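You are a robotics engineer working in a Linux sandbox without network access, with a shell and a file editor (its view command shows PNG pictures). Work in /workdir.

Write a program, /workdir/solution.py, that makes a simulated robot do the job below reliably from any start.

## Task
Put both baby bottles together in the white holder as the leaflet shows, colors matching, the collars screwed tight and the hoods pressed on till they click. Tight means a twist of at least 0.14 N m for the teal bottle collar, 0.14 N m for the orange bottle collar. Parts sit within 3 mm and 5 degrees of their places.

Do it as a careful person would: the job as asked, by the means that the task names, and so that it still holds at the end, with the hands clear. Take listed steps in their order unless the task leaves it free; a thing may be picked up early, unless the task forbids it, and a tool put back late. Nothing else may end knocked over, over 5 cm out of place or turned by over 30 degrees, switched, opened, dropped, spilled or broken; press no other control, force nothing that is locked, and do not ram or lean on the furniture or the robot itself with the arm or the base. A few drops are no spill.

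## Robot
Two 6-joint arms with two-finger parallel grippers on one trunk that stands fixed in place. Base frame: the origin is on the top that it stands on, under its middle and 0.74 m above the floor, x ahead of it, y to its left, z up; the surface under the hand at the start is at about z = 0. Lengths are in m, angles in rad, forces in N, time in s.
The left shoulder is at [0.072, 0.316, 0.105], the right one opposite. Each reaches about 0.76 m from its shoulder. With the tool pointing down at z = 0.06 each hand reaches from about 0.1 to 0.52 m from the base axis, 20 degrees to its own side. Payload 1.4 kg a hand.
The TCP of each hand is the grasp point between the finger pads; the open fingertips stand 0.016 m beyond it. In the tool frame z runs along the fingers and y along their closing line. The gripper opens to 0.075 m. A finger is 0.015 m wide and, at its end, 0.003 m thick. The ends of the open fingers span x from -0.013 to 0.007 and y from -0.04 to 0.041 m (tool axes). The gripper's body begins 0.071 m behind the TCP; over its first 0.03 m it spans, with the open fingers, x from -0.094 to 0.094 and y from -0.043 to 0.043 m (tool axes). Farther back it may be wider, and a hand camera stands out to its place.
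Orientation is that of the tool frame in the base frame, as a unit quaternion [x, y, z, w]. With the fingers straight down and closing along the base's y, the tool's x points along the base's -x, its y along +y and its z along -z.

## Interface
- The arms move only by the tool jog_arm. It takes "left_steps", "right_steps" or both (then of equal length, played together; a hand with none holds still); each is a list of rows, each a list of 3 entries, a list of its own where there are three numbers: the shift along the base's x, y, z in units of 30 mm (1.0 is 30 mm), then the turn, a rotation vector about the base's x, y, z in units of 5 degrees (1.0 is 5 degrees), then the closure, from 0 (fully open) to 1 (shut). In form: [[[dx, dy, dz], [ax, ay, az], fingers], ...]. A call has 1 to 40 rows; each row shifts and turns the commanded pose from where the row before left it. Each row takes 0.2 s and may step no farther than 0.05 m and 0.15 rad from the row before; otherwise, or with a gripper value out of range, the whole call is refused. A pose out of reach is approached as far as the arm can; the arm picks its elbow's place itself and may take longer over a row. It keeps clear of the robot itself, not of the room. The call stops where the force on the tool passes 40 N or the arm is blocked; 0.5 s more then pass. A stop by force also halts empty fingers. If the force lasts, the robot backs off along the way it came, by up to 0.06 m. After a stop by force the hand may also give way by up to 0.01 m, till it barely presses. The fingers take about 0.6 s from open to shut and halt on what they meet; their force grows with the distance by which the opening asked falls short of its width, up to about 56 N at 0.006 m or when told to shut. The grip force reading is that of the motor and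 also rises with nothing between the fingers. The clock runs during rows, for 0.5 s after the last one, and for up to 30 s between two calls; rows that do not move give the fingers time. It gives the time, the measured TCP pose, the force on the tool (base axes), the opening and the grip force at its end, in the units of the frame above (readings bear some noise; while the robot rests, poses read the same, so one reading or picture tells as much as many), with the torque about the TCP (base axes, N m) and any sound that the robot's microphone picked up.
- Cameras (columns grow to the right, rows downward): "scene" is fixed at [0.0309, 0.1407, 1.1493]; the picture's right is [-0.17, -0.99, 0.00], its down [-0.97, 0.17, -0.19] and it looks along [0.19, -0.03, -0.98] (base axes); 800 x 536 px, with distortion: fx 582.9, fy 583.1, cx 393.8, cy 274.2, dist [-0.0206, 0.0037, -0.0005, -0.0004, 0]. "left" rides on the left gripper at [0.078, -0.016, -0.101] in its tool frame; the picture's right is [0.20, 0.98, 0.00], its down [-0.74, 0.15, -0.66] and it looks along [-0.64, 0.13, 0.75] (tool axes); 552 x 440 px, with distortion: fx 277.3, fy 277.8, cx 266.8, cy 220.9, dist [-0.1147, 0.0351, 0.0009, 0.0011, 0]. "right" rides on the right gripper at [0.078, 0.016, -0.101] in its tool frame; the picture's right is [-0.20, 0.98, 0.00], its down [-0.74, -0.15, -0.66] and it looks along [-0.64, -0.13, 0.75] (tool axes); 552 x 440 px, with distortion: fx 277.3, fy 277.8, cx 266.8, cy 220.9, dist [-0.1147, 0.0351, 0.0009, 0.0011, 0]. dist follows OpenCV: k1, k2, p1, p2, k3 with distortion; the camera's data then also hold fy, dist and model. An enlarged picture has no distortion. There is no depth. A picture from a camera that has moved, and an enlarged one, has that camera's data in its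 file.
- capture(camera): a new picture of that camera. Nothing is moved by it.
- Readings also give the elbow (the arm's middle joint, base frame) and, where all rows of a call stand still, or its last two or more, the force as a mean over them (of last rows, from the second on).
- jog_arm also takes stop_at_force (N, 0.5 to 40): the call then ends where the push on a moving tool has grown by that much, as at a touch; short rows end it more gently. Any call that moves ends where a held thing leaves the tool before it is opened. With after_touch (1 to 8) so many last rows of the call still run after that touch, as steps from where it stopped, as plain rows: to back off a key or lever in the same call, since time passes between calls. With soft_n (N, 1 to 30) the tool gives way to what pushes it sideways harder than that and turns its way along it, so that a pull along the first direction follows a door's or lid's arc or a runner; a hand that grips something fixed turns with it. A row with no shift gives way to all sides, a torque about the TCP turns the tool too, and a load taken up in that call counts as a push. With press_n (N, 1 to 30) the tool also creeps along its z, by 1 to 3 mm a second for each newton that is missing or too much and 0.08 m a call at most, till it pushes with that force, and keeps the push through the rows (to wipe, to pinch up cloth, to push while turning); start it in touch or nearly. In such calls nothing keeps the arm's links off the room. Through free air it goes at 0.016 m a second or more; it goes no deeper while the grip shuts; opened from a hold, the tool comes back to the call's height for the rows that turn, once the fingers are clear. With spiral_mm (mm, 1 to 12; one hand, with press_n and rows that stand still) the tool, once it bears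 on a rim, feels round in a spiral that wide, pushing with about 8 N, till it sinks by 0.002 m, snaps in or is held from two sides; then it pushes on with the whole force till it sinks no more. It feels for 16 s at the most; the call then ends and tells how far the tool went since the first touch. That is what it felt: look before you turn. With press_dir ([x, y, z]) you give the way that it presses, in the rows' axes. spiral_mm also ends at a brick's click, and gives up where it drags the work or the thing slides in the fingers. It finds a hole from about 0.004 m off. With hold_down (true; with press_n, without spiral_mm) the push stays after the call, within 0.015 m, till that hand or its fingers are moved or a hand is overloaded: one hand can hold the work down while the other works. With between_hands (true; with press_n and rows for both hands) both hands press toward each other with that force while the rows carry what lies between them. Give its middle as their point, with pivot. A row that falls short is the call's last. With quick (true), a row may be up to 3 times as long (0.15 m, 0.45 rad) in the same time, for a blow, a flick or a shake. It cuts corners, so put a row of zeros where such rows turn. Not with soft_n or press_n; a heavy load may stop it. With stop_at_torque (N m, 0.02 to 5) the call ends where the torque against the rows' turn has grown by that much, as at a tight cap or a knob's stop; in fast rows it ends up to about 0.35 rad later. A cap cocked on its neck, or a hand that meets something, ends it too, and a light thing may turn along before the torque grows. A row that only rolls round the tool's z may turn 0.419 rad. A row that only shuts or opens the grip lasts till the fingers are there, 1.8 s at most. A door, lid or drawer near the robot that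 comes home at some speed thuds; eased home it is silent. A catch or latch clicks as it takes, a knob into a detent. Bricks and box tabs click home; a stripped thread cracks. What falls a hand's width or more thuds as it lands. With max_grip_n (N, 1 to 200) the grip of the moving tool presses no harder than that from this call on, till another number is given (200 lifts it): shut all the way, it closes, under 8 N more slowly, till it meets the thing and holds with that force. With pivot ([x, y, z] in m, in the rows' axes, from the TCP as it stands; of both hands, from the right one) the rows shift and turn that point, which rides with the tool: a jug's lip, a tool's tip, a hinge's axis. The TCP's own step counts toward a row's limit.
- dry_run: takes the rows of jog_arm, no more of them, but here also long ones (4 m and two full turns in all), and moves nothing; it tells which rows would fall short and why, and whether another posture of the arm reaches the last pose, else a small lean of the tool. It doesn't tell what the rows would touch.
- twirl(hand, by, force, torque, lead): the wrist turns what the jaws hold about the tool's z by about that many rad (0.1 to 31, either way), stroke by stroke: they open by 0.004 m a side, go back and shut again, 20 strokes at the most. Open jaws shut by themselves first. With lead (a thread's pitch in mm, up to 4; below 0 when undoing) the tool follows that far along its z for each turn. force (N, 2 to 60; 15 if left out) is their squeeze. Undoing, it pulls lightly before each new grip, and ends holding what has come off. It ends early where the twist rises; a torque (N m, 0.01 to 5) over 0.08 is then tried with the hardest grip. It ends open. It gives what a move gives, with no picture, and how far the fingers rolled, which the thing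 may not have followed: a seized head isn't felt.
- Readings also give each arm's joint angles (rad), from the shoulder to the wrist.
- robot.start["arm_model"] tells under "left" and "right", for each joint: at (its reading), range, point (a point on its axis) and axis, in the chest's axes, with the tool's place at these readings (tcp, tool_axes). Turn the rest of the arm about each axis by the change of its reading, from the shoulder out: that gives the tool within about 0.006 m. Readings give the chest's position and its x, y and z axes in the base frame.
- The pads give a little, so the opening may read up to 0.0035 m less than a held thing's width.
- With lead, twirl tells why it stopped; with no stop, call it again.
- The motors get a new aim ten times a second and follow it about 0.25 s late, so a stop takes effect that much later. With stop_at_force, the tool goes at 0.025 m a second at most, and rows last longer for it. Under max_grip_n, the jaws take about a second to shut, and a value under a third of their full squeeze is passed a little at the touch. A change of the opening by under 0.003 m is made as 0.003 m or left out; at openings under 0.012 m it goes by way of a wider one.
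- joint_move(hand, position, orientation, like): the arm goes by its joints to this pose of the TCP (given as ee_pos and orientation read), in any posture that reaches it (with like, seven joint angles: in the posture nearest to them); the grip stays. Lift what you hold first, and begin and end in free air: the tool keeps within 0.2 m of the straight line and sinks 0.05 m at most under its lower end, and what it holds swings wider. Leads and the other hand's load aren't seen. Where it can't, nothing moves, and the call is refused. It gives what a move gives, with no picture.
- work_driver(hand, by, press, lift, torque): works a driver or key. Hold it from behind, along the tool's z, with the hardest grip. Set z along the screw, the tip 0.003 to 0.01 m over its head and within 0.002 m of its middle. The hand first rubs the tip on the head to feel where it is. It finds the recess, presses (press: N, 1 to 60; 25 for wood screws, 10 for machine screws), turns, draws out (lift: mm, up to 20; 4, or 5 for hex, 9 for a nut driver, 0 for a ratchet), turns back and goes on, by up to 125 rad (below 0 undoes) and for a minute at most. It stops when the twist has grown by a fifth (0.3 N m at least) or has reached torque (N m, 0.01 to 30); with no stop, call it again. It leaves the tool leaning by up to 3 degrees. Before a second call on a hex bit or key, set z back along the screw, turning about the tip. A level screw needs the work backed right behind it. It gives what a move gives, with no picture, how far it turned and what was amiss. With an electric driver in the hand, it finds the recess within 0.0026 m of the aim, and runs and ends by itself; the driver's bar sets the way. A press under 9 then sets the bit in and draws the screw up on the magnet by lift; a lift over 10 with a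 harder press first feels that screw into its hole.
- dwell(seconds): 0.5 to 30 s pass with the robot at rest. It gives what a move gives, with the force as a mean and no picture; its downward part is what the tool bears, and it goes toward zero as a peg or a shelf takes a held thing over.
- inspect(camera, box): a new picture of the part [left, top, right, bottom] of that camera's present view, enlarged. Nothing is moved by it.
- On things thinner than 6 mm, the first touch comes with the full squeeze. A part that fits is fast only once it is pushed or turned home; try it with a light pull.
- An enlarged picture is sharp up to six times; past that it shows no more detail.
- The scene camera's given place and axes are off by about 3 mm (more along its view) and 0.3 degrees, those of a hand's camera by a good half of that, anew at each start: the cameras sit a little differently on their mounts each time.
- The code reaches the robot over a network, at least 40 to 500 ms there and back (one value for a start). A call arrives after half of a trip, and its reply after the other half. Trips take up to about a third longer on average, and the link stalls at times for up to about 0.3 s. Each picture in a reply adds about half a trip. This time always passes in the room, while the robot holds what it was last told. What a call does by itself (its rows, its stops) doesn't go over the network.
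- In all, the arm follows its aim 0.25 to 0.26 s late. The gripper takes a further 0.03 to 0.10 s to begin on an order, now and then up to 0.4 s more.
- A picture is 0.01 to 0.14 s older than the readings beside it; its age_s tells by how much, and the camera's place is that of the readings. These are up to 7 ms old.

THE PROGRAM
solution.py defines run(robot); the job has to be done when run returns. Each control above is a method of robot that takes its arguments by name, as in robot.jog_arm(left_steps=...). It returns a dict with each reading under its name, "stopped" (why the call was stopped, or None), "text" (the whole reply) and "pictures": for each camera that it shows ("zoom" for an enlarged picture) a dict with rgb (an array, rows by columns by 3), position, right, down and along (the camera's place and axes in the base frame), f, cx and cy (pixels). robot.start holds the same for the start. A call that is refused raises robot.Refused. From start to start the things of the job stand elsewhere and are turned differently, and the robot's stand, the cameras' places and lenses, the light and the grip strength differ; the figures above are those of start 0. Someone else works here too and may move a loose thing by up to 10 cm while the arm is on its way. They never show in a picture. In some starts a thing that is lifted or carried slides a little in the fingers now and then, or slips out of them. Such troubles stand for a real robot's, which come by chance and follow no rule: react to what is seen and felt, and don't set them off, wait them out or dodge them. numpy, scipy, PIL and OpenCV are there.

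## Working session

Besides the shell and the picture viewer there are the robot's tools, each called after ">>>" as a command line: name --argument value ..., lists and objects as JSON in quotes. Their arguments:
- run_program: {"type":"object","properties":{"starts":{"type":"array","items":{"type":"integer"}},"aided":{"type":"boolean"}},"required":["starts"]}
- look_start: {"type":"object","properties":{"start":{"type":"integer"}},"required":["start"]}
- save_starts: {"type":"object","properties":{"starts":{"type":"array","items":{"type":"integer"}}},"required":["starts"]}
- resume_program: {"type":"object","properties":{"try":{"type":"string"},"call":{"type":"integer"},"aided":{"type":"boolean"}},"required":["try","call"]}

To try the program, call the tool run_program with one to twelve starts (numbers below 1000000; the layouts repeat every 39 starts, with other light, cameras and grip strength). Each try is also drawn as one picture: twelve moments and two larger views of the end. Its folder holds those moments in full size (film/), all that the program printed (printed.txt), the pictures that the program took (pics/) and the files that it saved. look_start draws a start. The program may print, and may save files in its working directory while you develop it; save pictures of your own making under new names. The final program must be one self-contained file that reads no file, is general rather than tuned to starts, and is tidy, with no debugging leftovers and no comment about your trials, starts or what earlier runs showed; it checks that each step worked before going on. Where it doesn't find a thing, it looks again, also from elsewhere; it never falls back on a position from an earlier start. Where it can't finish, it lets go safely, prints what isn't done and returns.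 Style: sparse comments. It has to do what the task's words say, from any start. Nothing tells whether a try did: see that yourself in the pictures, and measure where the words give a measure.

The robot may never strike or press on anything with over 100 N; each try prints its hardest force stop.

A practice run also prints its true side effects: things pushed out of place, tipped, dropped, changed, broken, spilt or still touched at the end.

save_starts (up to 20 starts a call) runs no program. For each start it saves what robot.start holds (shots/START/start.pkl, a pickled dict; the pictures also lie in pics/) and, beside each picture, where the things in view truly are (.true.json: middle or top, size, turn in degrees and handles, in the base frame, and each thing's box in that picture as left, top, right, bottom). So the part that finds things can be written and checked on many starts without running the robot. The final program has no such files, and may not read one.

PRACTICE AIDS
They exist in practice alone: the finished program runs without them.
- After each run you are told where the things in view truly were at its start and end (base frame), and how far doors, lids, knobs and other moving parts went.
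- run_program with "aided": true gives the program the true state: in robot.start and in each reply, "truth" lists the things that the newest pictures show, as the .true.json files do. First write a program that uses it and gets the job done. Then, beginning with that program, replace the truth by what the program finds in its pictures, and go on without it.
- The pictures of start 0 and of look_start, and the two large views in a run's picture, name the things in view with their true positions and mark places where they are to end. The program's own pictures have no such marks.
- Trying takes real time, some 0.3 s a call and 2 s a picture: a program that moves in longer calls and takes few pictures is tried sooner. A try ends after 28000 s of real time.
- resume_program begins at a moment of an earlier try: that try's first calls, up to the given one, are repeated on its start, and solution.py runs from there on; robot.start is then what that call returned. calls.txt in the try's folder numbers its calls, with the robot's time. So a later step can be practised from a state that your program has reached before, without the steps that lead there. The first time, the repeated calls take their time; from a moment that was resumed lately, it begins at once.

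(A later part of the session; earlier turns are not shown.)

```bash
cd /workdir && cat src/job.py
```

```text
class Hands(Planner):
    """Takes parts, keeps track of them in the fingers and sets them down."""

    def spot(self, arm, part):
        """Find a loose part where it was thought to be."""
        wide = loose(part.T, 7, 5, 8, 7)
        if self.see(self.close_up(arm.side, [part], 0.025), part, wide):
            return
        part.refute()
        raise Trouble(f'the {part.name} is not where it was')

    def take(self, arm, part, lean):
        self.park(self.partner(arm))
        self.fingers(arm, part.span)
        for attempt in range(3):
            score, tools = self.ways_to_take(arm, part, lean)
            if score.max() < 0:
                raise Trouble(f'no way to grip the {part.name}')
            near = np.array([gap(T, self.tool(arm))[1] for T in tools]) * min(attempt, 1)
            tool, rise = tools[np.argmax(np.where(score > 0, score - near, -9))], part.headroom(part.T)
            arm.aim, (far, turned) = tool, gap(lifted(tool, rise), self.tool(arm))
            if attempt and far < 0.015 and turned < 0.2:
                break
            self.travel(arm, arm.solve(lifted(tool, rise))[0], floor=carry(part.T, part.outline())[:, 2].max())
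            self.spot(arm, part)
        if not self.check_table():
            raise Trouble('a part has been moved')
        self.line(arm, lifted(tool, rise))
        self.line(arm, lifted(tool, 0.016))
        if not self.lower(arm, tool):
            raise Trouble(f'the fingers do not get round the {part.name}')
        self.settle(arm, tool, 0.001)
        self.fingers(arm, 0, part.hold.squeeze)
        if not -0.006 - 1.3 * part.hold.give < arm.opening - part.width < 0.005:
            part.cov = loose(part.T, 6, 2, 10, 3)
            raise Trouble(f'missed the {part.name}')
        self.attach(arm, part)
        self.line(arm, lifted(self.tool(arm), rise))
        self.watch(arm, part)

    def attach(self, arm, part):
        """The fingers centre the part and square its axis to the closing line."""
        part.hand, part.T, part.cov = arm, inv(self.tool(arm)) @ part.T, part.spread(4, 4, 4, 12, 8)
        if not part.hold.aside:
            middle, z = carry(part.T, part.level * UP) * [1, 0, 1], unit(part.T[:3, 2] * [1, 0, 1])
            part.T = pose(np.stack([np.cross([0, 1, 0], z), [0, 1, 0], z], 1), middle - part.level * z)
            part.cov = part.spread(1.2, 0.5, 1.2, 0.7, 1.5)

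    def watch(self, arm, part, view=None):
        """Make sure of the held part, which may have slid in the fingers."""
        if arm.opening < 0.005:
            self.dropped(part)
        view = view or self.close_up(arm.side, [part], 0.02)
        part.cov = part.cov + part.spread(0.4, 0.1, 0.4, 0.2, 0.7)
        roll = 1.5 + 800 * part.hold.give
        if not any(self.see(view, part, part.spread(mm, 0.7, mm, roll, 2 * mm), least) for mm, least in ((4, 0.6), (10, 0.35))):
            raise Trouble(f'the {part.name} does not show in the fingers')

    def bring(self, arm, part, seat):
        """Carry the held part to hang above the seat; gives its axes there."""
        self.park(self.partner(arm))
        score, poses = self.ways_to_put(arm, part, seat, inv(part.T))
        if score.max() < 0:
            raise Trouble(f'no way to set the {part.name} down')
        T = poses[np.argmax(score)]
        arm.aim = T @ inv(part.T)
        self.travel(arm, arm.solve(lifted(arm.aim, seat.rise))[0], speed=0.7)
        return T[:3, :3]

    def let_go(self, arm, part):
        if arm.opening < 0.005:
            self.dropped(part)
        part.rest(self.where(part))
        part.cov = loose(part.T, 3, 1.5, 4, 2)
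        self.fingers(arm, part.span)
        self.line(arm, lifted(self.tool(arm), part.headroom(part.T)))

    def set_down(self, arm, part, T):
        """Leave the held part on the table at T."""
        axes = self.bring(arm, part, Seat(T, 0.03))
        self.watch(arm, part)
        self.line(arm, pose(axes, T[:3, 3] + 0.018 * UP) @ inv(part.T))
        self.lower(arm, pose(axes, T[:3, 3] + 0.001 * UP) @ inv(part.T))
        self.let_go(arm, part)

    def set_aside(self, arm, part):
        """Leave the held part at a free spot nearby, standing if that can be done."""
        options, here = [], self.where(part)[:3, 3]
        for k, R in enumerate(part.rests() + [self.where(part)[:3, :3]]):
            for T in self.free_spots(part, R)[:40]:
                score = self.ways_to_put(arm, part, Seat(T, 0.03), inv(part.T))[0].max()
                if score > 0:
                    options.append((score - 2 * k - np.linalg.norm(T[:3, 3] - here), T))
        if not options:
            raise Trouble(f'no room for the {part.name}')
        T = max(options, key=lambda o: o[0])[1]
        axes = self.bring(arm, part, Seat(T, 0.03))
        self.lower(arm, pose(axes, T[:3, 3] + 0.001 * UP) @ inv(part.T))
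        self.let_go(arm, part)


class Job(Hands):
    # Heights above its place at which a part is first lined up, looked at again and let go.
    APPROACH = {'bottle': (0.045, 0.034, 0.001), 'vent': (None, 0.035, 0.011), 'teat': (0.025, 0.014, 0.001),
                'collar': (0.06, 0.022, 0.0), 'hood': (0.055, 0.02, 0.0)}
    TIGHT, PATIENCE = 0.2, 20

    def seat(self, part, stack):
        if not stack.members:
            stack.T = self.cal.holder() @ standing([stack.x, 0, stack.FLOOR])
        return Seat(stack.above(stack.height(part)), self.APPROACH[part.kind][0] or part.shape.height + 0.005, stack.members)

    def see_stack(self, view, stack):
        stack.steady()
        return self.see(view, stack, loose(stack.T, 4, 1, 0, 1), 0.33)

    def line_up(self, arm, part, stack):
        """Look at the held part and at its place."""
        view = self.close_up(arm.side, [part] + [stack] * bool(stack.members), 0.02)
        self.watch(arm, part, view)
        there = self.see_stack(view, stack) if stack.members else None
        for camera in (arm.side, 'scene'):
            if there is None:
                self.cal.loosen(1)
                there = self.look_at_holder(camera)
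        if there is False:
            self.astray = True
            raise Trouble(f'the place of the {part.name} is not where it was')

    def agrees(self, part, T, within, degrees):
        miss = carry(self.where(part), part.level * UP) - carry(T, part.level * UP)
        return np.hypot(*miss[:2]) < within and abs(miss[2]) < 0.7 * within and self.where(part)[2, 2] > np.cos(np.radians(degrees))

    def place(self, arm, part, stack):
        _, near, drop = self.APPROACH[part.kind]
        axes = self.bring(arm, part, self.seat(part, stack))
        tool = lambda z, x=0, y=0: pose(axes, self.seat(part, stack).T[:3, 3] + axes @ [x, y, z]) @ inv(part.T)
        self.line_up(arm, part, stack)
        self.line(arm, tool(self.seat(part, stack).rise - 0.004))
        for aside in 0.0025 * np.array([[0, 0], [1, 0], [-1, 0], [0, 1], [0, -1]]):
            self.line(arm, tool(near))
            self.line_up(arm, part, stack)
            self.settle(arm, tool(near - 0.003, *aside), 0.001)
            if self.lower(arm, tool(drop, *aside)):
                if part.kind in ('teat', 'collar'):
                    self.see(self.close_up(arm.side, [part], 0.02), part, part.spread(4, 0.7, 4, 1.5, 12), 0.6)
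                if self.agrees(part, lifted(self.seat(part, stack).T, drop), 0.005, 6):
                    return self.let_go(arm, part)
            part.cov = part.cov + part.spread(1.5, 0.3, 1.5, 0.7, 4)
        self.line(arm, tool(self.seat(part, stack).rise))
        raise Trouble(f'the {part.name} does not go down')

    def sits(self, arm, part, stack):
        """Whether the part is seen to be in its place, from where the hand is or from elsewhere."""
        for attempt in range(3):
            part.T, part.cov = self.seat(part, stack).T, part.spread(1.2, 1.2, 0.7, 1, 1)
            if attempt:
                Q, _ = self.viewpoints(arm, carry(part.T, part.outline()[-28:]), 0.16, 0.3, part)
                if len(Q):
                    self.travel(arm, self.rng.choice(Q))
            view = self.close_up(arm.side, [part, stack] if stack.members else [part], 0.02)
            if stack.members and self.see_stack(view, stack):
                part.T = self.seat(part, stack).T
            if self.see(view, part, part.spread(4, 4, 5, 9, 9)):
                if self.agrees(part, self.seat(part, stack).T, 0.0045, 4.5):
                    return True
                if attempt:
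                    return False
        part.lose(part.T)
        return False

    def mount(self, step):
        """Put one part of this step in its place, the one that is easiest to get there."""
        options, self.heard = [], ''
        pairs = [(p, s) for s in self.stacks if len(s.members) == step for p in self.parts if p.name == s.parts[step].name and not p.seated]
        for part, stack in pairs:
            if part.T is None and self.sits(self.arm_for(self.cal.holder()[:3, 3]), part, stack):
                return stack.add(part)
        for part, stack in pairs:
            if part.T is not None and not any(plan.score > 0.9 for plan, _, _ in options):
                options.append((self.plan(part, self.seat(part, stack)), part, stack))
        if not options:
            self.forget()
            raise Trouble(f'a {self.stacks[0].parts[step].kind} is not to be found')
        plan, part, stack = max(options, key=lambda o: o[0].score)
        if not (arm := plan.arm):
            part.refute()
            raise Trouble(f'no way to get the {part.name} to its place')
        part.use(plan.hold)
        self.take(arm, part, plan.lean)
        if plan.relay is not None:
            return self.set_down(arm, part, plan.relay)
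        self.place(arm, part, stack)
        if not self.sits(arm, part, stack):
            raise Trouble(f'the {part.name} does not sit right')
        stack.add(part)

    def straddle(self, arm, stack, grip):
        """Bring the open fingers round the stack's top; grip gives their pose from the stack as last seen."""
        self.park(self.partner(arm))
        self.fingers(arm, 0.075)
        arm.aim = grip()
        hovers = lifted(arm.aim, 0.04) @ pose(rot(np.arange(0, 0.7, 0.1)[:, None] * [0, -1, 0]), np.zeros(3))
        Q, free = arm.solve(hovers)
        self.travel(arm, Q[np.argmax(np.minimum(free, 0.08))])
        if not self.see_stack(self.close_up(arm.side, [stack], 0.02), stack):
            self.astray = True
            raise Trouble(f'the {stack.colour} bottle does not show')
        self.line(arm, lifted(grip(), 0.003))
        self.settle(arm, grip(), 0.001)
        return hovers[np.argmax(np.minimum(free, 0.08))]

    def clamp(self, arm, part, force):
        self.fingers(arm, 0, force)
        if abs(arm.opening - part.width) > 0.006:
            raise Trouble(f'missed the {part.name}')

    def stroke(self, arm, part, poses, push):
        """Grip the part and turn it through the poses while pushing it down; gives the twist felt at the end."""
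        self.settle(arm, poses[0], 0.0015)
        self.clamp(arm, part, min(2 * push + 8, 52))
        Q = arm.solve(poses)[0]
        pressed = arm.leaning(Q, push)
        stopped = self.follow(arm, np.array([Q[0], pressed[0]]), 0.2) or self.follow(arm, pressed, 0.75)
        twist = self.now[arm.side + '_torque'][2]
        if not stopped:
            self.follow(arm, np.array([pressed[-1], Q[-1]]), 0.2)
        self.fingers(arm, 0.075)
        if stopped:
            raise Trouble(f'stopped while turning the {part.name} ({stopped})')
        return twist

    def sunk(self, arm, stack, part):
        """How far the part is seen to lie below the height at which it was set on the stack."""
        view = self.close_up(arm.side, [stack], 0.02)
        stack.members[part] = z = stack.height(part) - stack.TRAVEL / 2
        stack.steady()
        part.cov = part.spread(2, 2, 3, 1, 1)
        if self.see(view, part, part.spread(4, 4, 5, 3, 3)):
            return stack.FLOOR + z + stack.TRAVEL / 2 - part.T[2, 3]

    def screw(self, stack):
        """Turn the collar stroke by stroke. Pressed onto the holder the bottle holds still, and it slips before the thread can strip."""
        collar = list(stack.members)[-1]
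        frame = lambda turned: stack.above(stack.height(collar) - 0.006 - min(turned * stack.PITCH / (2 * np.pi), stack.TRAVEL))
        arm, lean, headings = self.sweep(stack, collar, frame(7))
        poses = lambda: np.array([frame(stack.turned + headings[0] - h) @ collar.grasp(h, lean) for h in headings])
        middle, twists, push = len(headings) // 2, [], 14
        hover = self.straddle(arm, stack, lambda: poses()[middle])
        self.glide(arm, poses()[middle::-1], 0.9)
        while True:
            twists.append(self.stroke(arm, collar, poses(), push))
            stack.turned += headings[0] - headings[-1]
            if stack.turned < 10 or stack.running is None:
                stack.running = min(np.median(twists), 0.15)
            tight = stack.turned > 11 and twists[-1] - stack.running > self.TIGHT
            if tight or stack.turned > 36:
                break
            push = min(push + 4 * (stack.turned > 11.5), 30)
            self.glide(arm, poses()[::-1], 1.0)
        self.glide(arm, poses()[:middle - 1:-1], 0.9)
        self.line(arm, hover)
        sunk = self.sunk(arm, stack, collar)
        stack.members[collar] = stack.height(collar) - stack.TRAVEL
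        stack.steady()
        if max(twists) - stack.running < 0.15 or sunk is not None and sunk < 0.002:
            stack.turned = 0.0
            raise Trouble(f'the {collar.name} does not screw down tight')
        stack.fast.add(collar)

    def press(self, stack):
        """Grip the hood and push it down harder and harder till it clicks."""
        hood = list(stack.members)[-1]
        arm, lean, heading = self.stiffest(stack, hood)
        hover = self.straddle(arm, stack, lambda: stack.above(stack.height(hood)) @ hood.grasp(heading, lean))
        self.clamp(arm, hood, 48)
        aim = q = self.joints(arm)
        for force in range(10, 60, 5):
            if 'snap' in self.heard or self.now[arm.side + '_force'][2] > 35:
                break
            last, aim = aim, arm.leaning(q, force)
            if self.follow(arm, np.array([last, aim]), 0.2):
                aim = self.joints(arm)
                break
        self.follow(arm, np.array([aim, self.joints(arm)]), 0.2)
        self.fingers(arm, 0.075)
        self.line(arm, hover)
        if 'snap' not in self.heard:
            raise Trouble(f'the {hood.name} does not click')
        stack.members[hood] -= 0.0015
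        stack.fast.add(hood)

    def advance(self):
        """Do the next thing that the leaflet shows; false when there is none."""
        for arm in self.arms.values():
            arm.aim = None
        for stack in self.stacks:
            for part in list(stack.members)[-1:]:
                if part.kind in ('collar', 'hood') and part not in stack.fast:
                    (self.screw if part.kind == 'collar' else self.press)(stack)
                    return True
        step = min(len(stack.members) for stack in self.stacks)
        if step < 5:
            self.mount(step)
        return step < 5

    def free_hands(self):
        for arm in self.arms.values():
            part = self.held(arm)
            if part and arm.opening > 0.005:
                self.set_aside(arm, part)
            elif part:
                part.lose(self.where(part))
            self.fingers(arm, 0.075)

    def undone(self):
        out = []
        for stack in self.stacks:
            out += [f'the {part.name} is not on the {stack.colour} side' for part in stack.parts[len(stack.members):]]
            out += [f'the {part.name} is not fast' for part in stack.members if part.kind in ('collar', 'hood') and part not in stack.fast]
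        return out

    def retire(self):
        for _ in range(3):
            try:
                self.free_hands()
                return self.park()
            except Exception as trouble:
                print('Trouble:', trouble)

    def work(self):
        for _ in range(self.PATIENCE):
            try:
                if self.astray:
                    self.check_holder()
                self.free_hands()
                self.survey()
                while self.advance():
                    pass
                break
            except Exception as trouble:
                print('Trouble:', trouble)
                for arm in self.arms.values():
                    arm.failed, arm.aim = arm.failed + [arm.aim] * (arm.aim is not None), None
        self.retire()
        print('Not done: ' + '; '.join(self.undone()) if self.undone() else 'Both bottles are together.')


def run(robot):
    Job(robot).work()
```

```bash
cd /workdir && cat src/parts.py && cat dev/log.py && cat tr vw
```

```text
def bottle_shape(h, tint):
    profile = [(25, 0), (28, 3), (28, h - 41.3), (28.1, h - 41.2), (28.1, h - 25.4), (28, h - 25.3), (21.3, h - 15.5), (21.3, h)]
    return Lathe(profile, [WHITE] * 4 + [tint] + [WHITE] * 4, [(28.1, h - 41.2, tint, 1), (28.1, h - 25.4, tint, -1)])


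def vent_shape(h):
    return Lathe([(3, 0), (5, 2), (5, h - 41), (17.4, h - 20), (17.4, h - 11), (21, h - 11), (21, h - 8), (10, h - 8), (10, h)], BLUE)


def teat_shape():
    return Lathe([(21, 0), (21, 3), (17.2, 3), (15.3, 15), (6.2, 25.4), (6.1, 34.2), (3.8, 38)], CREAM, [], [(21, 3), (17.2, 3)])


def collar_shape(tint):
    profile = [(27.7, 0), (27.7, 11), (25.1, 11), (25.1, 17), (23.6, 20)]
    return Lathe(profile, tint, [(17.2, 20, tint, 0)], [(23, 0), (27.7, 11), (25.1, 11), (23.6, 20), (17.2, 20)])


def hood_shape(tint):
    return Lathe([(28, 0), (28, 18.3), (17.2, 44), (13.4, 48)], tint)


class Squashed:
    """A shape squeezed along its y."""

    def __init__(self, shape, ratio):
        self.shape, self.scale = shape, np.array([1, ratio, 1])

    def edges(self, eye):
        return self.shape.edges(eye / self.scale) * np.r_[self.scale, self.scale, 1 / self.scale, 1]


# A way to grip a part: at what height (below zero: from the top), how far out on the fingers, the width there,
# how good it is for moving the part aside, the force, how much the part gives, and the closing line's skew and shift from the axis.
Hold = namedtuple('Hold', 'level tip width merit squeeze give skew aside', defaults=(0.55, 20, 0.0, 0.0, 0.0))
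HOLDS = {'bottle': [Hold(-0.033, 0.002, 0.056, 0.75), Hold(0.025, 0.002, 0.056)],
         'vent': [Hold(-0.0095, 0.004, 0.042, 0.75), Hold(-0.05, 0.009, 0.01), Hold(0.022, 0.012, 0.01)]
         + [Hold(-0.02, 0.005, 0.04, 0.45, skew=skew, aside=0.01 * skew) for skew in (0.55, -0.55, 0.8, -0.8)],
         'teat': [Hold(0.015, 0.008, 0.033, 0.75, 6, 0.005), Hold(0.034, 0.01, 0.012, 0.55, 11, 0.002)],
         'collar': [Hold(0.012, 0.008, 0.056, 0.75)] + [Hold(0.016, 0.01, 0.012, aside=aside) for aside in (0.02, -0.02)],
         'hood': [Hold(0.014, 0.008, 0.056, 0.75, 10, 0.002)]}


class Part:
    """A part with its pose and that pose's covariance: in the base frame, or in the frame of the tool that holds it."""

    def __init__(self, name, kind, shape):
        self.name, self.kind, self.shape = name, kind, shape
        self.tint, self.holds = shape.tint[0], HOLDS[kind]
        self.vague = {'teat': (0.002, 2.0), 'hood': (0.003, 2.0), 'collar': (0.0012, 1.0)}.get(kind, (0.002, 1.0))
        self.T = self.cov = self.hand = self.last = None
        self.seated, self.members, self.refuted, self.daring = False, [self], [], 0.0
        self.use(self.holds[0])

    def use(self, hold):
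        self.hold, self.level, self.width, self.span = hold, hold.level % self.shape.height, hold.width, min(hold.width + 0.02, 0.075)

    def looks(self):
        if self.hand and self.hold.give:
            return Squashed(self.shape, min((self.hand.opening + 0.0008) / self.width, 1))
        return self.shape

    def spread(self, *sigmas):
        """Covariance of shifts, and of turns about the place of the grip."""
        return seen_from(standing(-self.level * UP), spread(*sigmas, 0))

    def grasp(self, heading, tilt):
        """Tool poses in the part's frame."""
        R = rot([self.hold.skew, 0, 0]) @ tool_axes(0.0, tilt)
        return placed(0, 0, heading) @ pose(R, [0, self.hold.aside, self.level] - self.hold.tip * R[:, 2])

    def attitudes(self):
        """The ways in which the part can lie on the table, the usual one first."""
        slant = np.degrees(np.arctan2(self.shape.height - 0.013, 0.016))
        tilts = {'bottle': (0, 90), 'vent': (slant,), 'teat': (0, 115), 'collar': (0, 180, 90), 'hood': (0, 180, 113)}[self.kind]
        return [self.on_table(R) for R in rot(np.radians(tilts)[:, None] * [0, 1, 0])]

    def rests(self):
        """The attitudes from which the part can be picked up for use."""
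        return [T[:3, :3] for T in self.attitudes() if T[2, 2] > -0.9 and (self.kind != 'collar' or T[2, 2] > 0.9)]

    def on_table(self, R):
        return pose(R, -R @ (self.level * UP) * [1, 1, 0] - (self.outline() @ R[2]).min() * UP)

    def rest(self, T):
        self.T, self.hand = pose(frame_along(T[:3, 2]), T[:3, 3]), None

    def lose(self, T):
        self.last, self.T, self.hand = carry(T, self.level * UP), None, None

    def refute(self):
        self.refuted.append((carry(self.T, self.level * UP), self.T[:3, 2]))
        self.lose(self.T)

    def headroom(self, T):
        """How far the fingers must rise from their grip to pass over the part at T."""
        return carry(T, self.outline())[:, 2].max() - carry(T, self.level * UP)[2] + 0.03

    def outline(self):
        return np.vstack([circle_edge(r, z, 0, n=14)[:, :3] for r, z in self.shape.P[1:-1]])

    def blocks(self):
        P, out = self.shape.P, []
        cuts = {'vent': (0, self.shape.height - 0.04), 'teat': (0, 0.004, 0.024), 'hood': (0, 0.032)}.get(self.kind, (0,))
        for lo, hi in zip(cuts, cuts[1:] + (self.shape.height,)):
            r = np.interp(np.linspace(lo + 1e-4, hi - 1e-4, 50), P[1:-1, 1], P[1:-1, 0]).max()
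            out.append(Block(self.T @ standing([0, 0, (lo + hi) / 2]), [r, r, (hi - lo) / 2], True))
        return out

    def balls(self):
        """Balls in the part's frame that roughly fill it."""
        P, out = self.shape.P, []
        for z in np.arange(0.006, self.shape.height, 0.012):
            r = np.interp(np.linspace(z - 0.006, z + 0.006, 9), P[1:-1, 1], P[1:-1, 0]).max()
            turns = np.arange(8) * np.pi / 4 if r > 0.01 else [0]
            out += [[max(r - 0.007, 0) * np.cos(a), max(r - 0.007, 0) * np.sin(a), z, 0.007] for a in turns]
        return np.array(out)


class Stack:
    """A hole of the holder, the parts that belong there, and the heights of those that are in place."""
    FLOOR, PITCH, TRAVEL = 0.006, 0.003, 0.006
    hand = None

    def __init__(self, colour, tint, size, x, height):
        self.colour, self.x, self.level = colour, x, height / 1000
        self.parts = [Part(f'{size} bottle', 'bottle', bottle_shape(height, tint)), Part(f'{size} vent', 'vent', vent_shape(height + 1)),
                      Part('teat', 'teat', teat_shape()), Part(f'{colour} collar', 'collar', collar_shape(tint)),
                      Part(f'{colour} hood', 'hood', hood_shape(tint))]
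        self.members, self.fast, self.T, self.cov = {}, set(), None, None
        self.turned, self.running = 0.0, None

    def height(self, part):
        """Where the part comes to rest before it is screwed or pressed."""
        return {'bottle': 0, 'vent': 0.01, 'teat': self.level + 0.003, 'collar': self.level - 0.005, 'hood': self.level + 0.001}[part.kind]

    def above(self, z):
        return standing(carry(self.T, self.level * UP) + (z - self.level) * UP)

    def rest(self, T):
        self.T = T
        for part, z in self.members.items():
            part.T = T @ standing(z * UP)

    def add(self, part):
        if not self.members:
            self.T = part.T
        part.seated, self.members[part] = True, self.height(part)
        self.steady()

    def steady(self):
        """Take the stack to stand upright under its rim, as it does when left alone."""
        self.rest(standing([*self.above(0)[:2, 3], self.FLOOR]))
        self.cov = loose(self.T, 1.5, 0.5, 0, 0.4)

    def looks(self):
        return self

    def outline(self):
        P = np.vstack([part.outline() + z * UP for part, z in self.members.items()])
        return P[P[:, 2] > self.level - 0.05]

    def edges(self, eye):
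        out = []
        for part, z in self.members.items():
            E = part.shape.edges(eye - z * UP) + np.r_[z * UP, np.zeros(7)]
            for other, h in self.members.items():
                if other is not part:
                    E = E[~other.shape.hides(eye - h * UP, E[:, :3] - h * UP, 0.985, 0.0005)]
            out.append(E)
        return np.vstack(out)


import sys, io, os, pickle, time, traceback, base64, zlib
np.set_printoptions(suppress=True, linewidth=200)
TR = open('trace.txt', 'w'); os.makedirs('v', exist_ok=True)
G = dict(calls=0, depth=0, view=0, truth={}, job=None, im=None)
TN = {'tall bottle': 'tall baby bottle', 'short bottle': 'short baby bottle', 'tall vent': 'long vent tube', 'short vent': 'short vent tube', 'teat': 'wide teat'}
def tname(name): return TN.get(name) or name.replace(' ', ' bottle ')
def say(*a):
    print('%4d %4.0f %s' % (G['calls'], G['job'].now['t'] if G['job'] else 0, ' ' * G['depth']) + ' '.join(map(str, a)), file=TR, flush=True)
def mm(v): return '(%s)' % ','.join('%.0f' % (1000 * x) for x in v)
def mm1(v): return '(%s)' % ','.join('%.1f' % (1000 * x) for x in v)
def short(a):
    if isinstance(a, Part): return a.name
    if isinstance(a, Stack): return a.colour + '-stack'
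    if isinstance(a, Plan): return short((a.score, a.arm, a.lean, a.relay)) + ' w%s' % (a.hold and a.hold[2])
    if isinstance(a, Arm): return a.side[0].upper()
    if isinstance(a, (float, np.floating)): return '%.2f' % a
    if isinstance(a, (bool, np.bool_, int, str)) or a is None: return str(a)
    if isinstance(a, np.ndarray) and a.shape == (4, 4): return mm(a[:3, 3])
    if isinstance(a, np.ndarray) and a.shape == (3,): return mm(a)
    if isinstance(a, np.ndarray) and a.ndim == 1: return '[%d]' % len(a)
    if isinstance(a, (tuple, list)) and len(a) < 6: return ' '.join(map(short, a))
    return '_'
def off(job, body):
    part = body if isinstance(body, Part) else next(iter(body.members), None)
    if part is None or part.T is None: return '-'
    T = job.where(part); mid = carry(T, [0, 0, part.shape.height / 2]); tilt = np.degrees(np.arccos(T[2, 2].clip(-1, 1)))
    s = '%s t%.0f' % (mm(mid), tilt)
    c = G['truth'].get(tname(part.name))
    if c:
        o = min(c, key=lambda o: np.linalg.norm(o['centre'] - mid)); s += ' err%s T%d' % (mm(mid - o['centre']), o['tilt'])
    if part.hand is not None:
        s += ' in%s %.0f' % (mm1(carry(part.T, part.level * UP)), np.degrees(np.arctan2(part.T[0, 2], -part.T[2, 2])))
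    return s
def flush_view():
    if G['im'] is not None:
        im = G['im']; k = min(1, 640 / max(im.shape[:2]))
        cv2.imwrite('v/%03d.jpg' % G['view'], cv2.resize(im, None, fx=k, fy=k, interpolation=cv2.INTER_AREA)[..., ::-1]); G['im'] = None
def around(cls, name):
    def deco(f):
        old = getattr(cls, name); setattr(cls, name, lambda self, *a, **k: f(old, self, *a, **k))
    return deco
@around(Rig, 'call')
def _(old, self, control, **k):
    G['job'] = self; r = old(self, control, **k); G['calls'] += 1
    if r.get('pictures') and r.get('truth'):
        for n in {o['name'] for o in r['truth']}: G['truth'][n] = [o for o in r['truth'] if o['name'] == n]
    if r.get('stopped') or r.get('heard'): say('!!', r.get('stopped'), r.get('heard'))
    return r
@around(Rig, 'picture')
def _(old, self, *a, **k):
    flush_view(); v = old(self, *a, **k); G['view'] += 1; G['im'] = v.rgb.copy(); v.number = G['view']; return v
@around(Rig, 'fit')
def _(old, self, view, shape, T, cov, target=None):
    f = old(self, view, shape, T, cov, target); G['fits'] = G.get('fits', '') + ' q%.2f/%.2f' % (f.quality, f.seen)
    if G['im'] is not None and G['im'].shape == view.rgb.shape:
        E = f.visible(f.T)[0]
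        if len(E):
            for q in image_edges(view, E, f.T)[0]: cv2.circle(G['im'], tuple(np.clip(np.round(q), -99, 9999).astype(int).tolist()), 1, (255, 0, 255) if f.quality > 0.4 else (255, 0, 0), -1)
    return f
@around(Rig, 'see')
def _(old, self, view, body, *a, **k):
    G['fits'] = ''; r = old(self, view, body, *a, **k); say('see', short(body), 'v%d' % view.number, view.name[0], r, G['fits'], off(self, body)); return r
@around(Rig, 'see_holder')
def _(old, self, view, *a):
    G['fits'] = ''; r = old(self, view, *a); h = self.cal.holder()[:3, 3]; o = G['truth'].get('bottle holder')
    say('holder v%d' % view.number, view.name[0], r, G['fits'], 's%.0f' % getattr(self.cal, 'surprise', 0), mm(h[:2]), 'err' + mm(h[:2] - o[0]['centre'][:2]) if o else ''); return r
@around(Rig, 'fingers')
def _(old, self, arm, opening, *a, **k):
    old(self, arm, opening, *a, **k)
    if opening == 0 and a[0] < 25: say('shut %.1f' % (1000 * arm.opening))
@around(Rig, 'lower')
def _(old, self, arm, T):
    r = old(self, arm, T); say('lower', r, mm1(self.tool(arm)[:3, 3] - T[:3, 3]), np.round(self.now[arm.side + '_force'])); return r
@around(Scout, 'read')
def _(old, self, chart, *a, **k):
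    before, n, t = self.missing(), len(self.guesses), time.process_time(); rgb = chart.rgb.copy()
    G['charts'] = G.get('charts', 0) + 1
    cv2.imwrite('v/chart%d.jpg' % G['charts'], rgb[..., ::-1], [cv2.IMWRITE_JPEG_QUALITY, 97]); np.savez_compressed('v/chart%d' % G['charts'], eye=chart.T[:3, 3], known=np.packbits(chart.known))
    old(self, chart, *a, **k)
    say('read chart%d %.0fs' % (G['charts'], time.process_time() - t), ' '.join('%s%.2f' % (k[0], v) for k, v in self.shares.items()), 'others', len(self.others), 'missing:', [p.name for p in self.missing()], 'guess:', [s.name + mm(s.T[:2, 3]) for s in self.guesses[n:]])
    for p in before:
        if p.T is not None: say(' +', p.name, off(self, p))
class Saver(pickle.Pickler):
    def persistent_id(self, o):
        if isinstance(o, type) and globals().get(o.__name__) is o: return o.__name__
        if o is G['job'].robot: return 'robot'
        if isinstance(o, np.ndarray) and o.size > 200000 and not any(o is getattr(G['job'].table, k, None) for k in ('table', 'near', 'known')): return 'none'
def save_state(job):
    b = io.BytesIO(); now = job.now; job.now = {k: v for k, v in now.items() if k != 'pictures'}
    job.lens = {k: v for k, v in job.lens.items()}; Saver(b).dump(job); job.now = now; open('v/state%d.bin' % G['calls'], 'wb').write(zlib.compress(b.getvalue(), 1))
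def load_state(robot, data, calls):
    class Loader(pickle.Unpickler):
        def persistent_load(self, i): return robot if i == 'robot' else None if i == 'none' else globals()[i]
    job = Loader(io.BytesIO(zlib.decompress(base64.b64decode(data)))).load(); job.now = {**job.now, **robot.start}; G['calls'] = calls
    fresh = [Stack('orange', ORANGE, 'short', Holder.HOLE, 90), Stack('teal', TEAL, 'tall', -Holder.HOLE, 140)]
    for a, b in list(zip(job.parts, [p for s in fresh for p in s.parts])) + list(zip(job.stacks, fresh)):
        for k, v in b.__dict__.items():
            if k not in a.__dict__ or k == 'holds': a.__dict__[k] = v
    [a.__dict__.setdefault(k, v) for s, a in job.arms.items() for k, v in Arm(s).__dict__.items()]; job.__dict__.setdefault('missed', []); job.__dict__.setdefault('astray', False)
    return job
def traced(name, keep=False):
    cls = next(c for c in Job.__mro__ if name in c.__dict__)
    @around(cls, name)
    def _(old, self, *a, **k):
        G['job'] = self
        if keep: save_state(self)
        if name != 'advance': say(name, *map(short, a)); G['depth'] += 1
        try:
            r = old(self, *a, **k)
            if r is not None and name != 'advance' and short(r) != '_': say('->', short(r))
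            return r
        finally: G['depth'] -= name != 'advance'
for _n in 'overview peer calibrate plan take set_down set_aside place sits sweep screw stiffest press'.split(): traced(_n)
@around(Job, 'stroke')
def _(old, self, arm, part, poses, push):
    r = old(self, arm, part, poses, push); say('stroke', push, '%.2f' % r); return r
@around(Job, 'sunk')
def _(old, self, *a):
    r = old(self, *a); say('sunk', r and '%.1f' % (1000 * r)); return r
for _n in ('advance', 'survey'): traced(_n, True)
Job.PATIENCE = 9
_print = print
def print(*a, **k):
    _print(*a, **k)
    if 'file' not in k and str(a[0]).strip(): say('>>>', *a)
    if 'file' not in k and sys.exc_info()[1] and not isinstance(sys.exc_info()[1], Trouble): say('>>>', traceback.format_exc()[-700:])
_run = run
def run(robot):
    try:
        if 'STATE' in globals(): load_state(robot, *STATE).work()
        else: _run(robot)
    except Exception: print(traceback.format_exc()[-900:])
    finally: flush_view(); say('end', __import__('resource').getrusage(0).ru_maxrss // 1024, 'MB'); _print(' ' * 3000)
#!/bin/sh
# tr RUNFOLDER [grep pattern]
grep -E "${2:-.}" /workdir/runs/$1/trace.txt | sed 's/True/Y/; s/False/N/' | cut -c1-${3:-200}
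#!/usr/bin/env python
# vw RUNFOLDER cols width idx...
import sys,cv2,numpy as np
sys.path.insert(0,'/workdir/dev'); from mont import mont
d,cols,w=sys.argv[1],int(sys.argv[2]),int(sys.argv[3]); ims=[]
for a in sys.argv[4:]:
    im=cv2.imread('/workdir/runs/%s/v/%s.jpg'%(d,'%03d'%int(a) if a.isdigit() else a)); k=w/max(im.shape[:2])
    im=cv2.resize(im,None,fx=k,fy=k,interpolation=cv2.INTER_AREA); cv2.putText(im,a,(3,14),0,.5,(255,255,0),2); ims.append(im)
mont(ims,'/tmp/m.png',cols)
```

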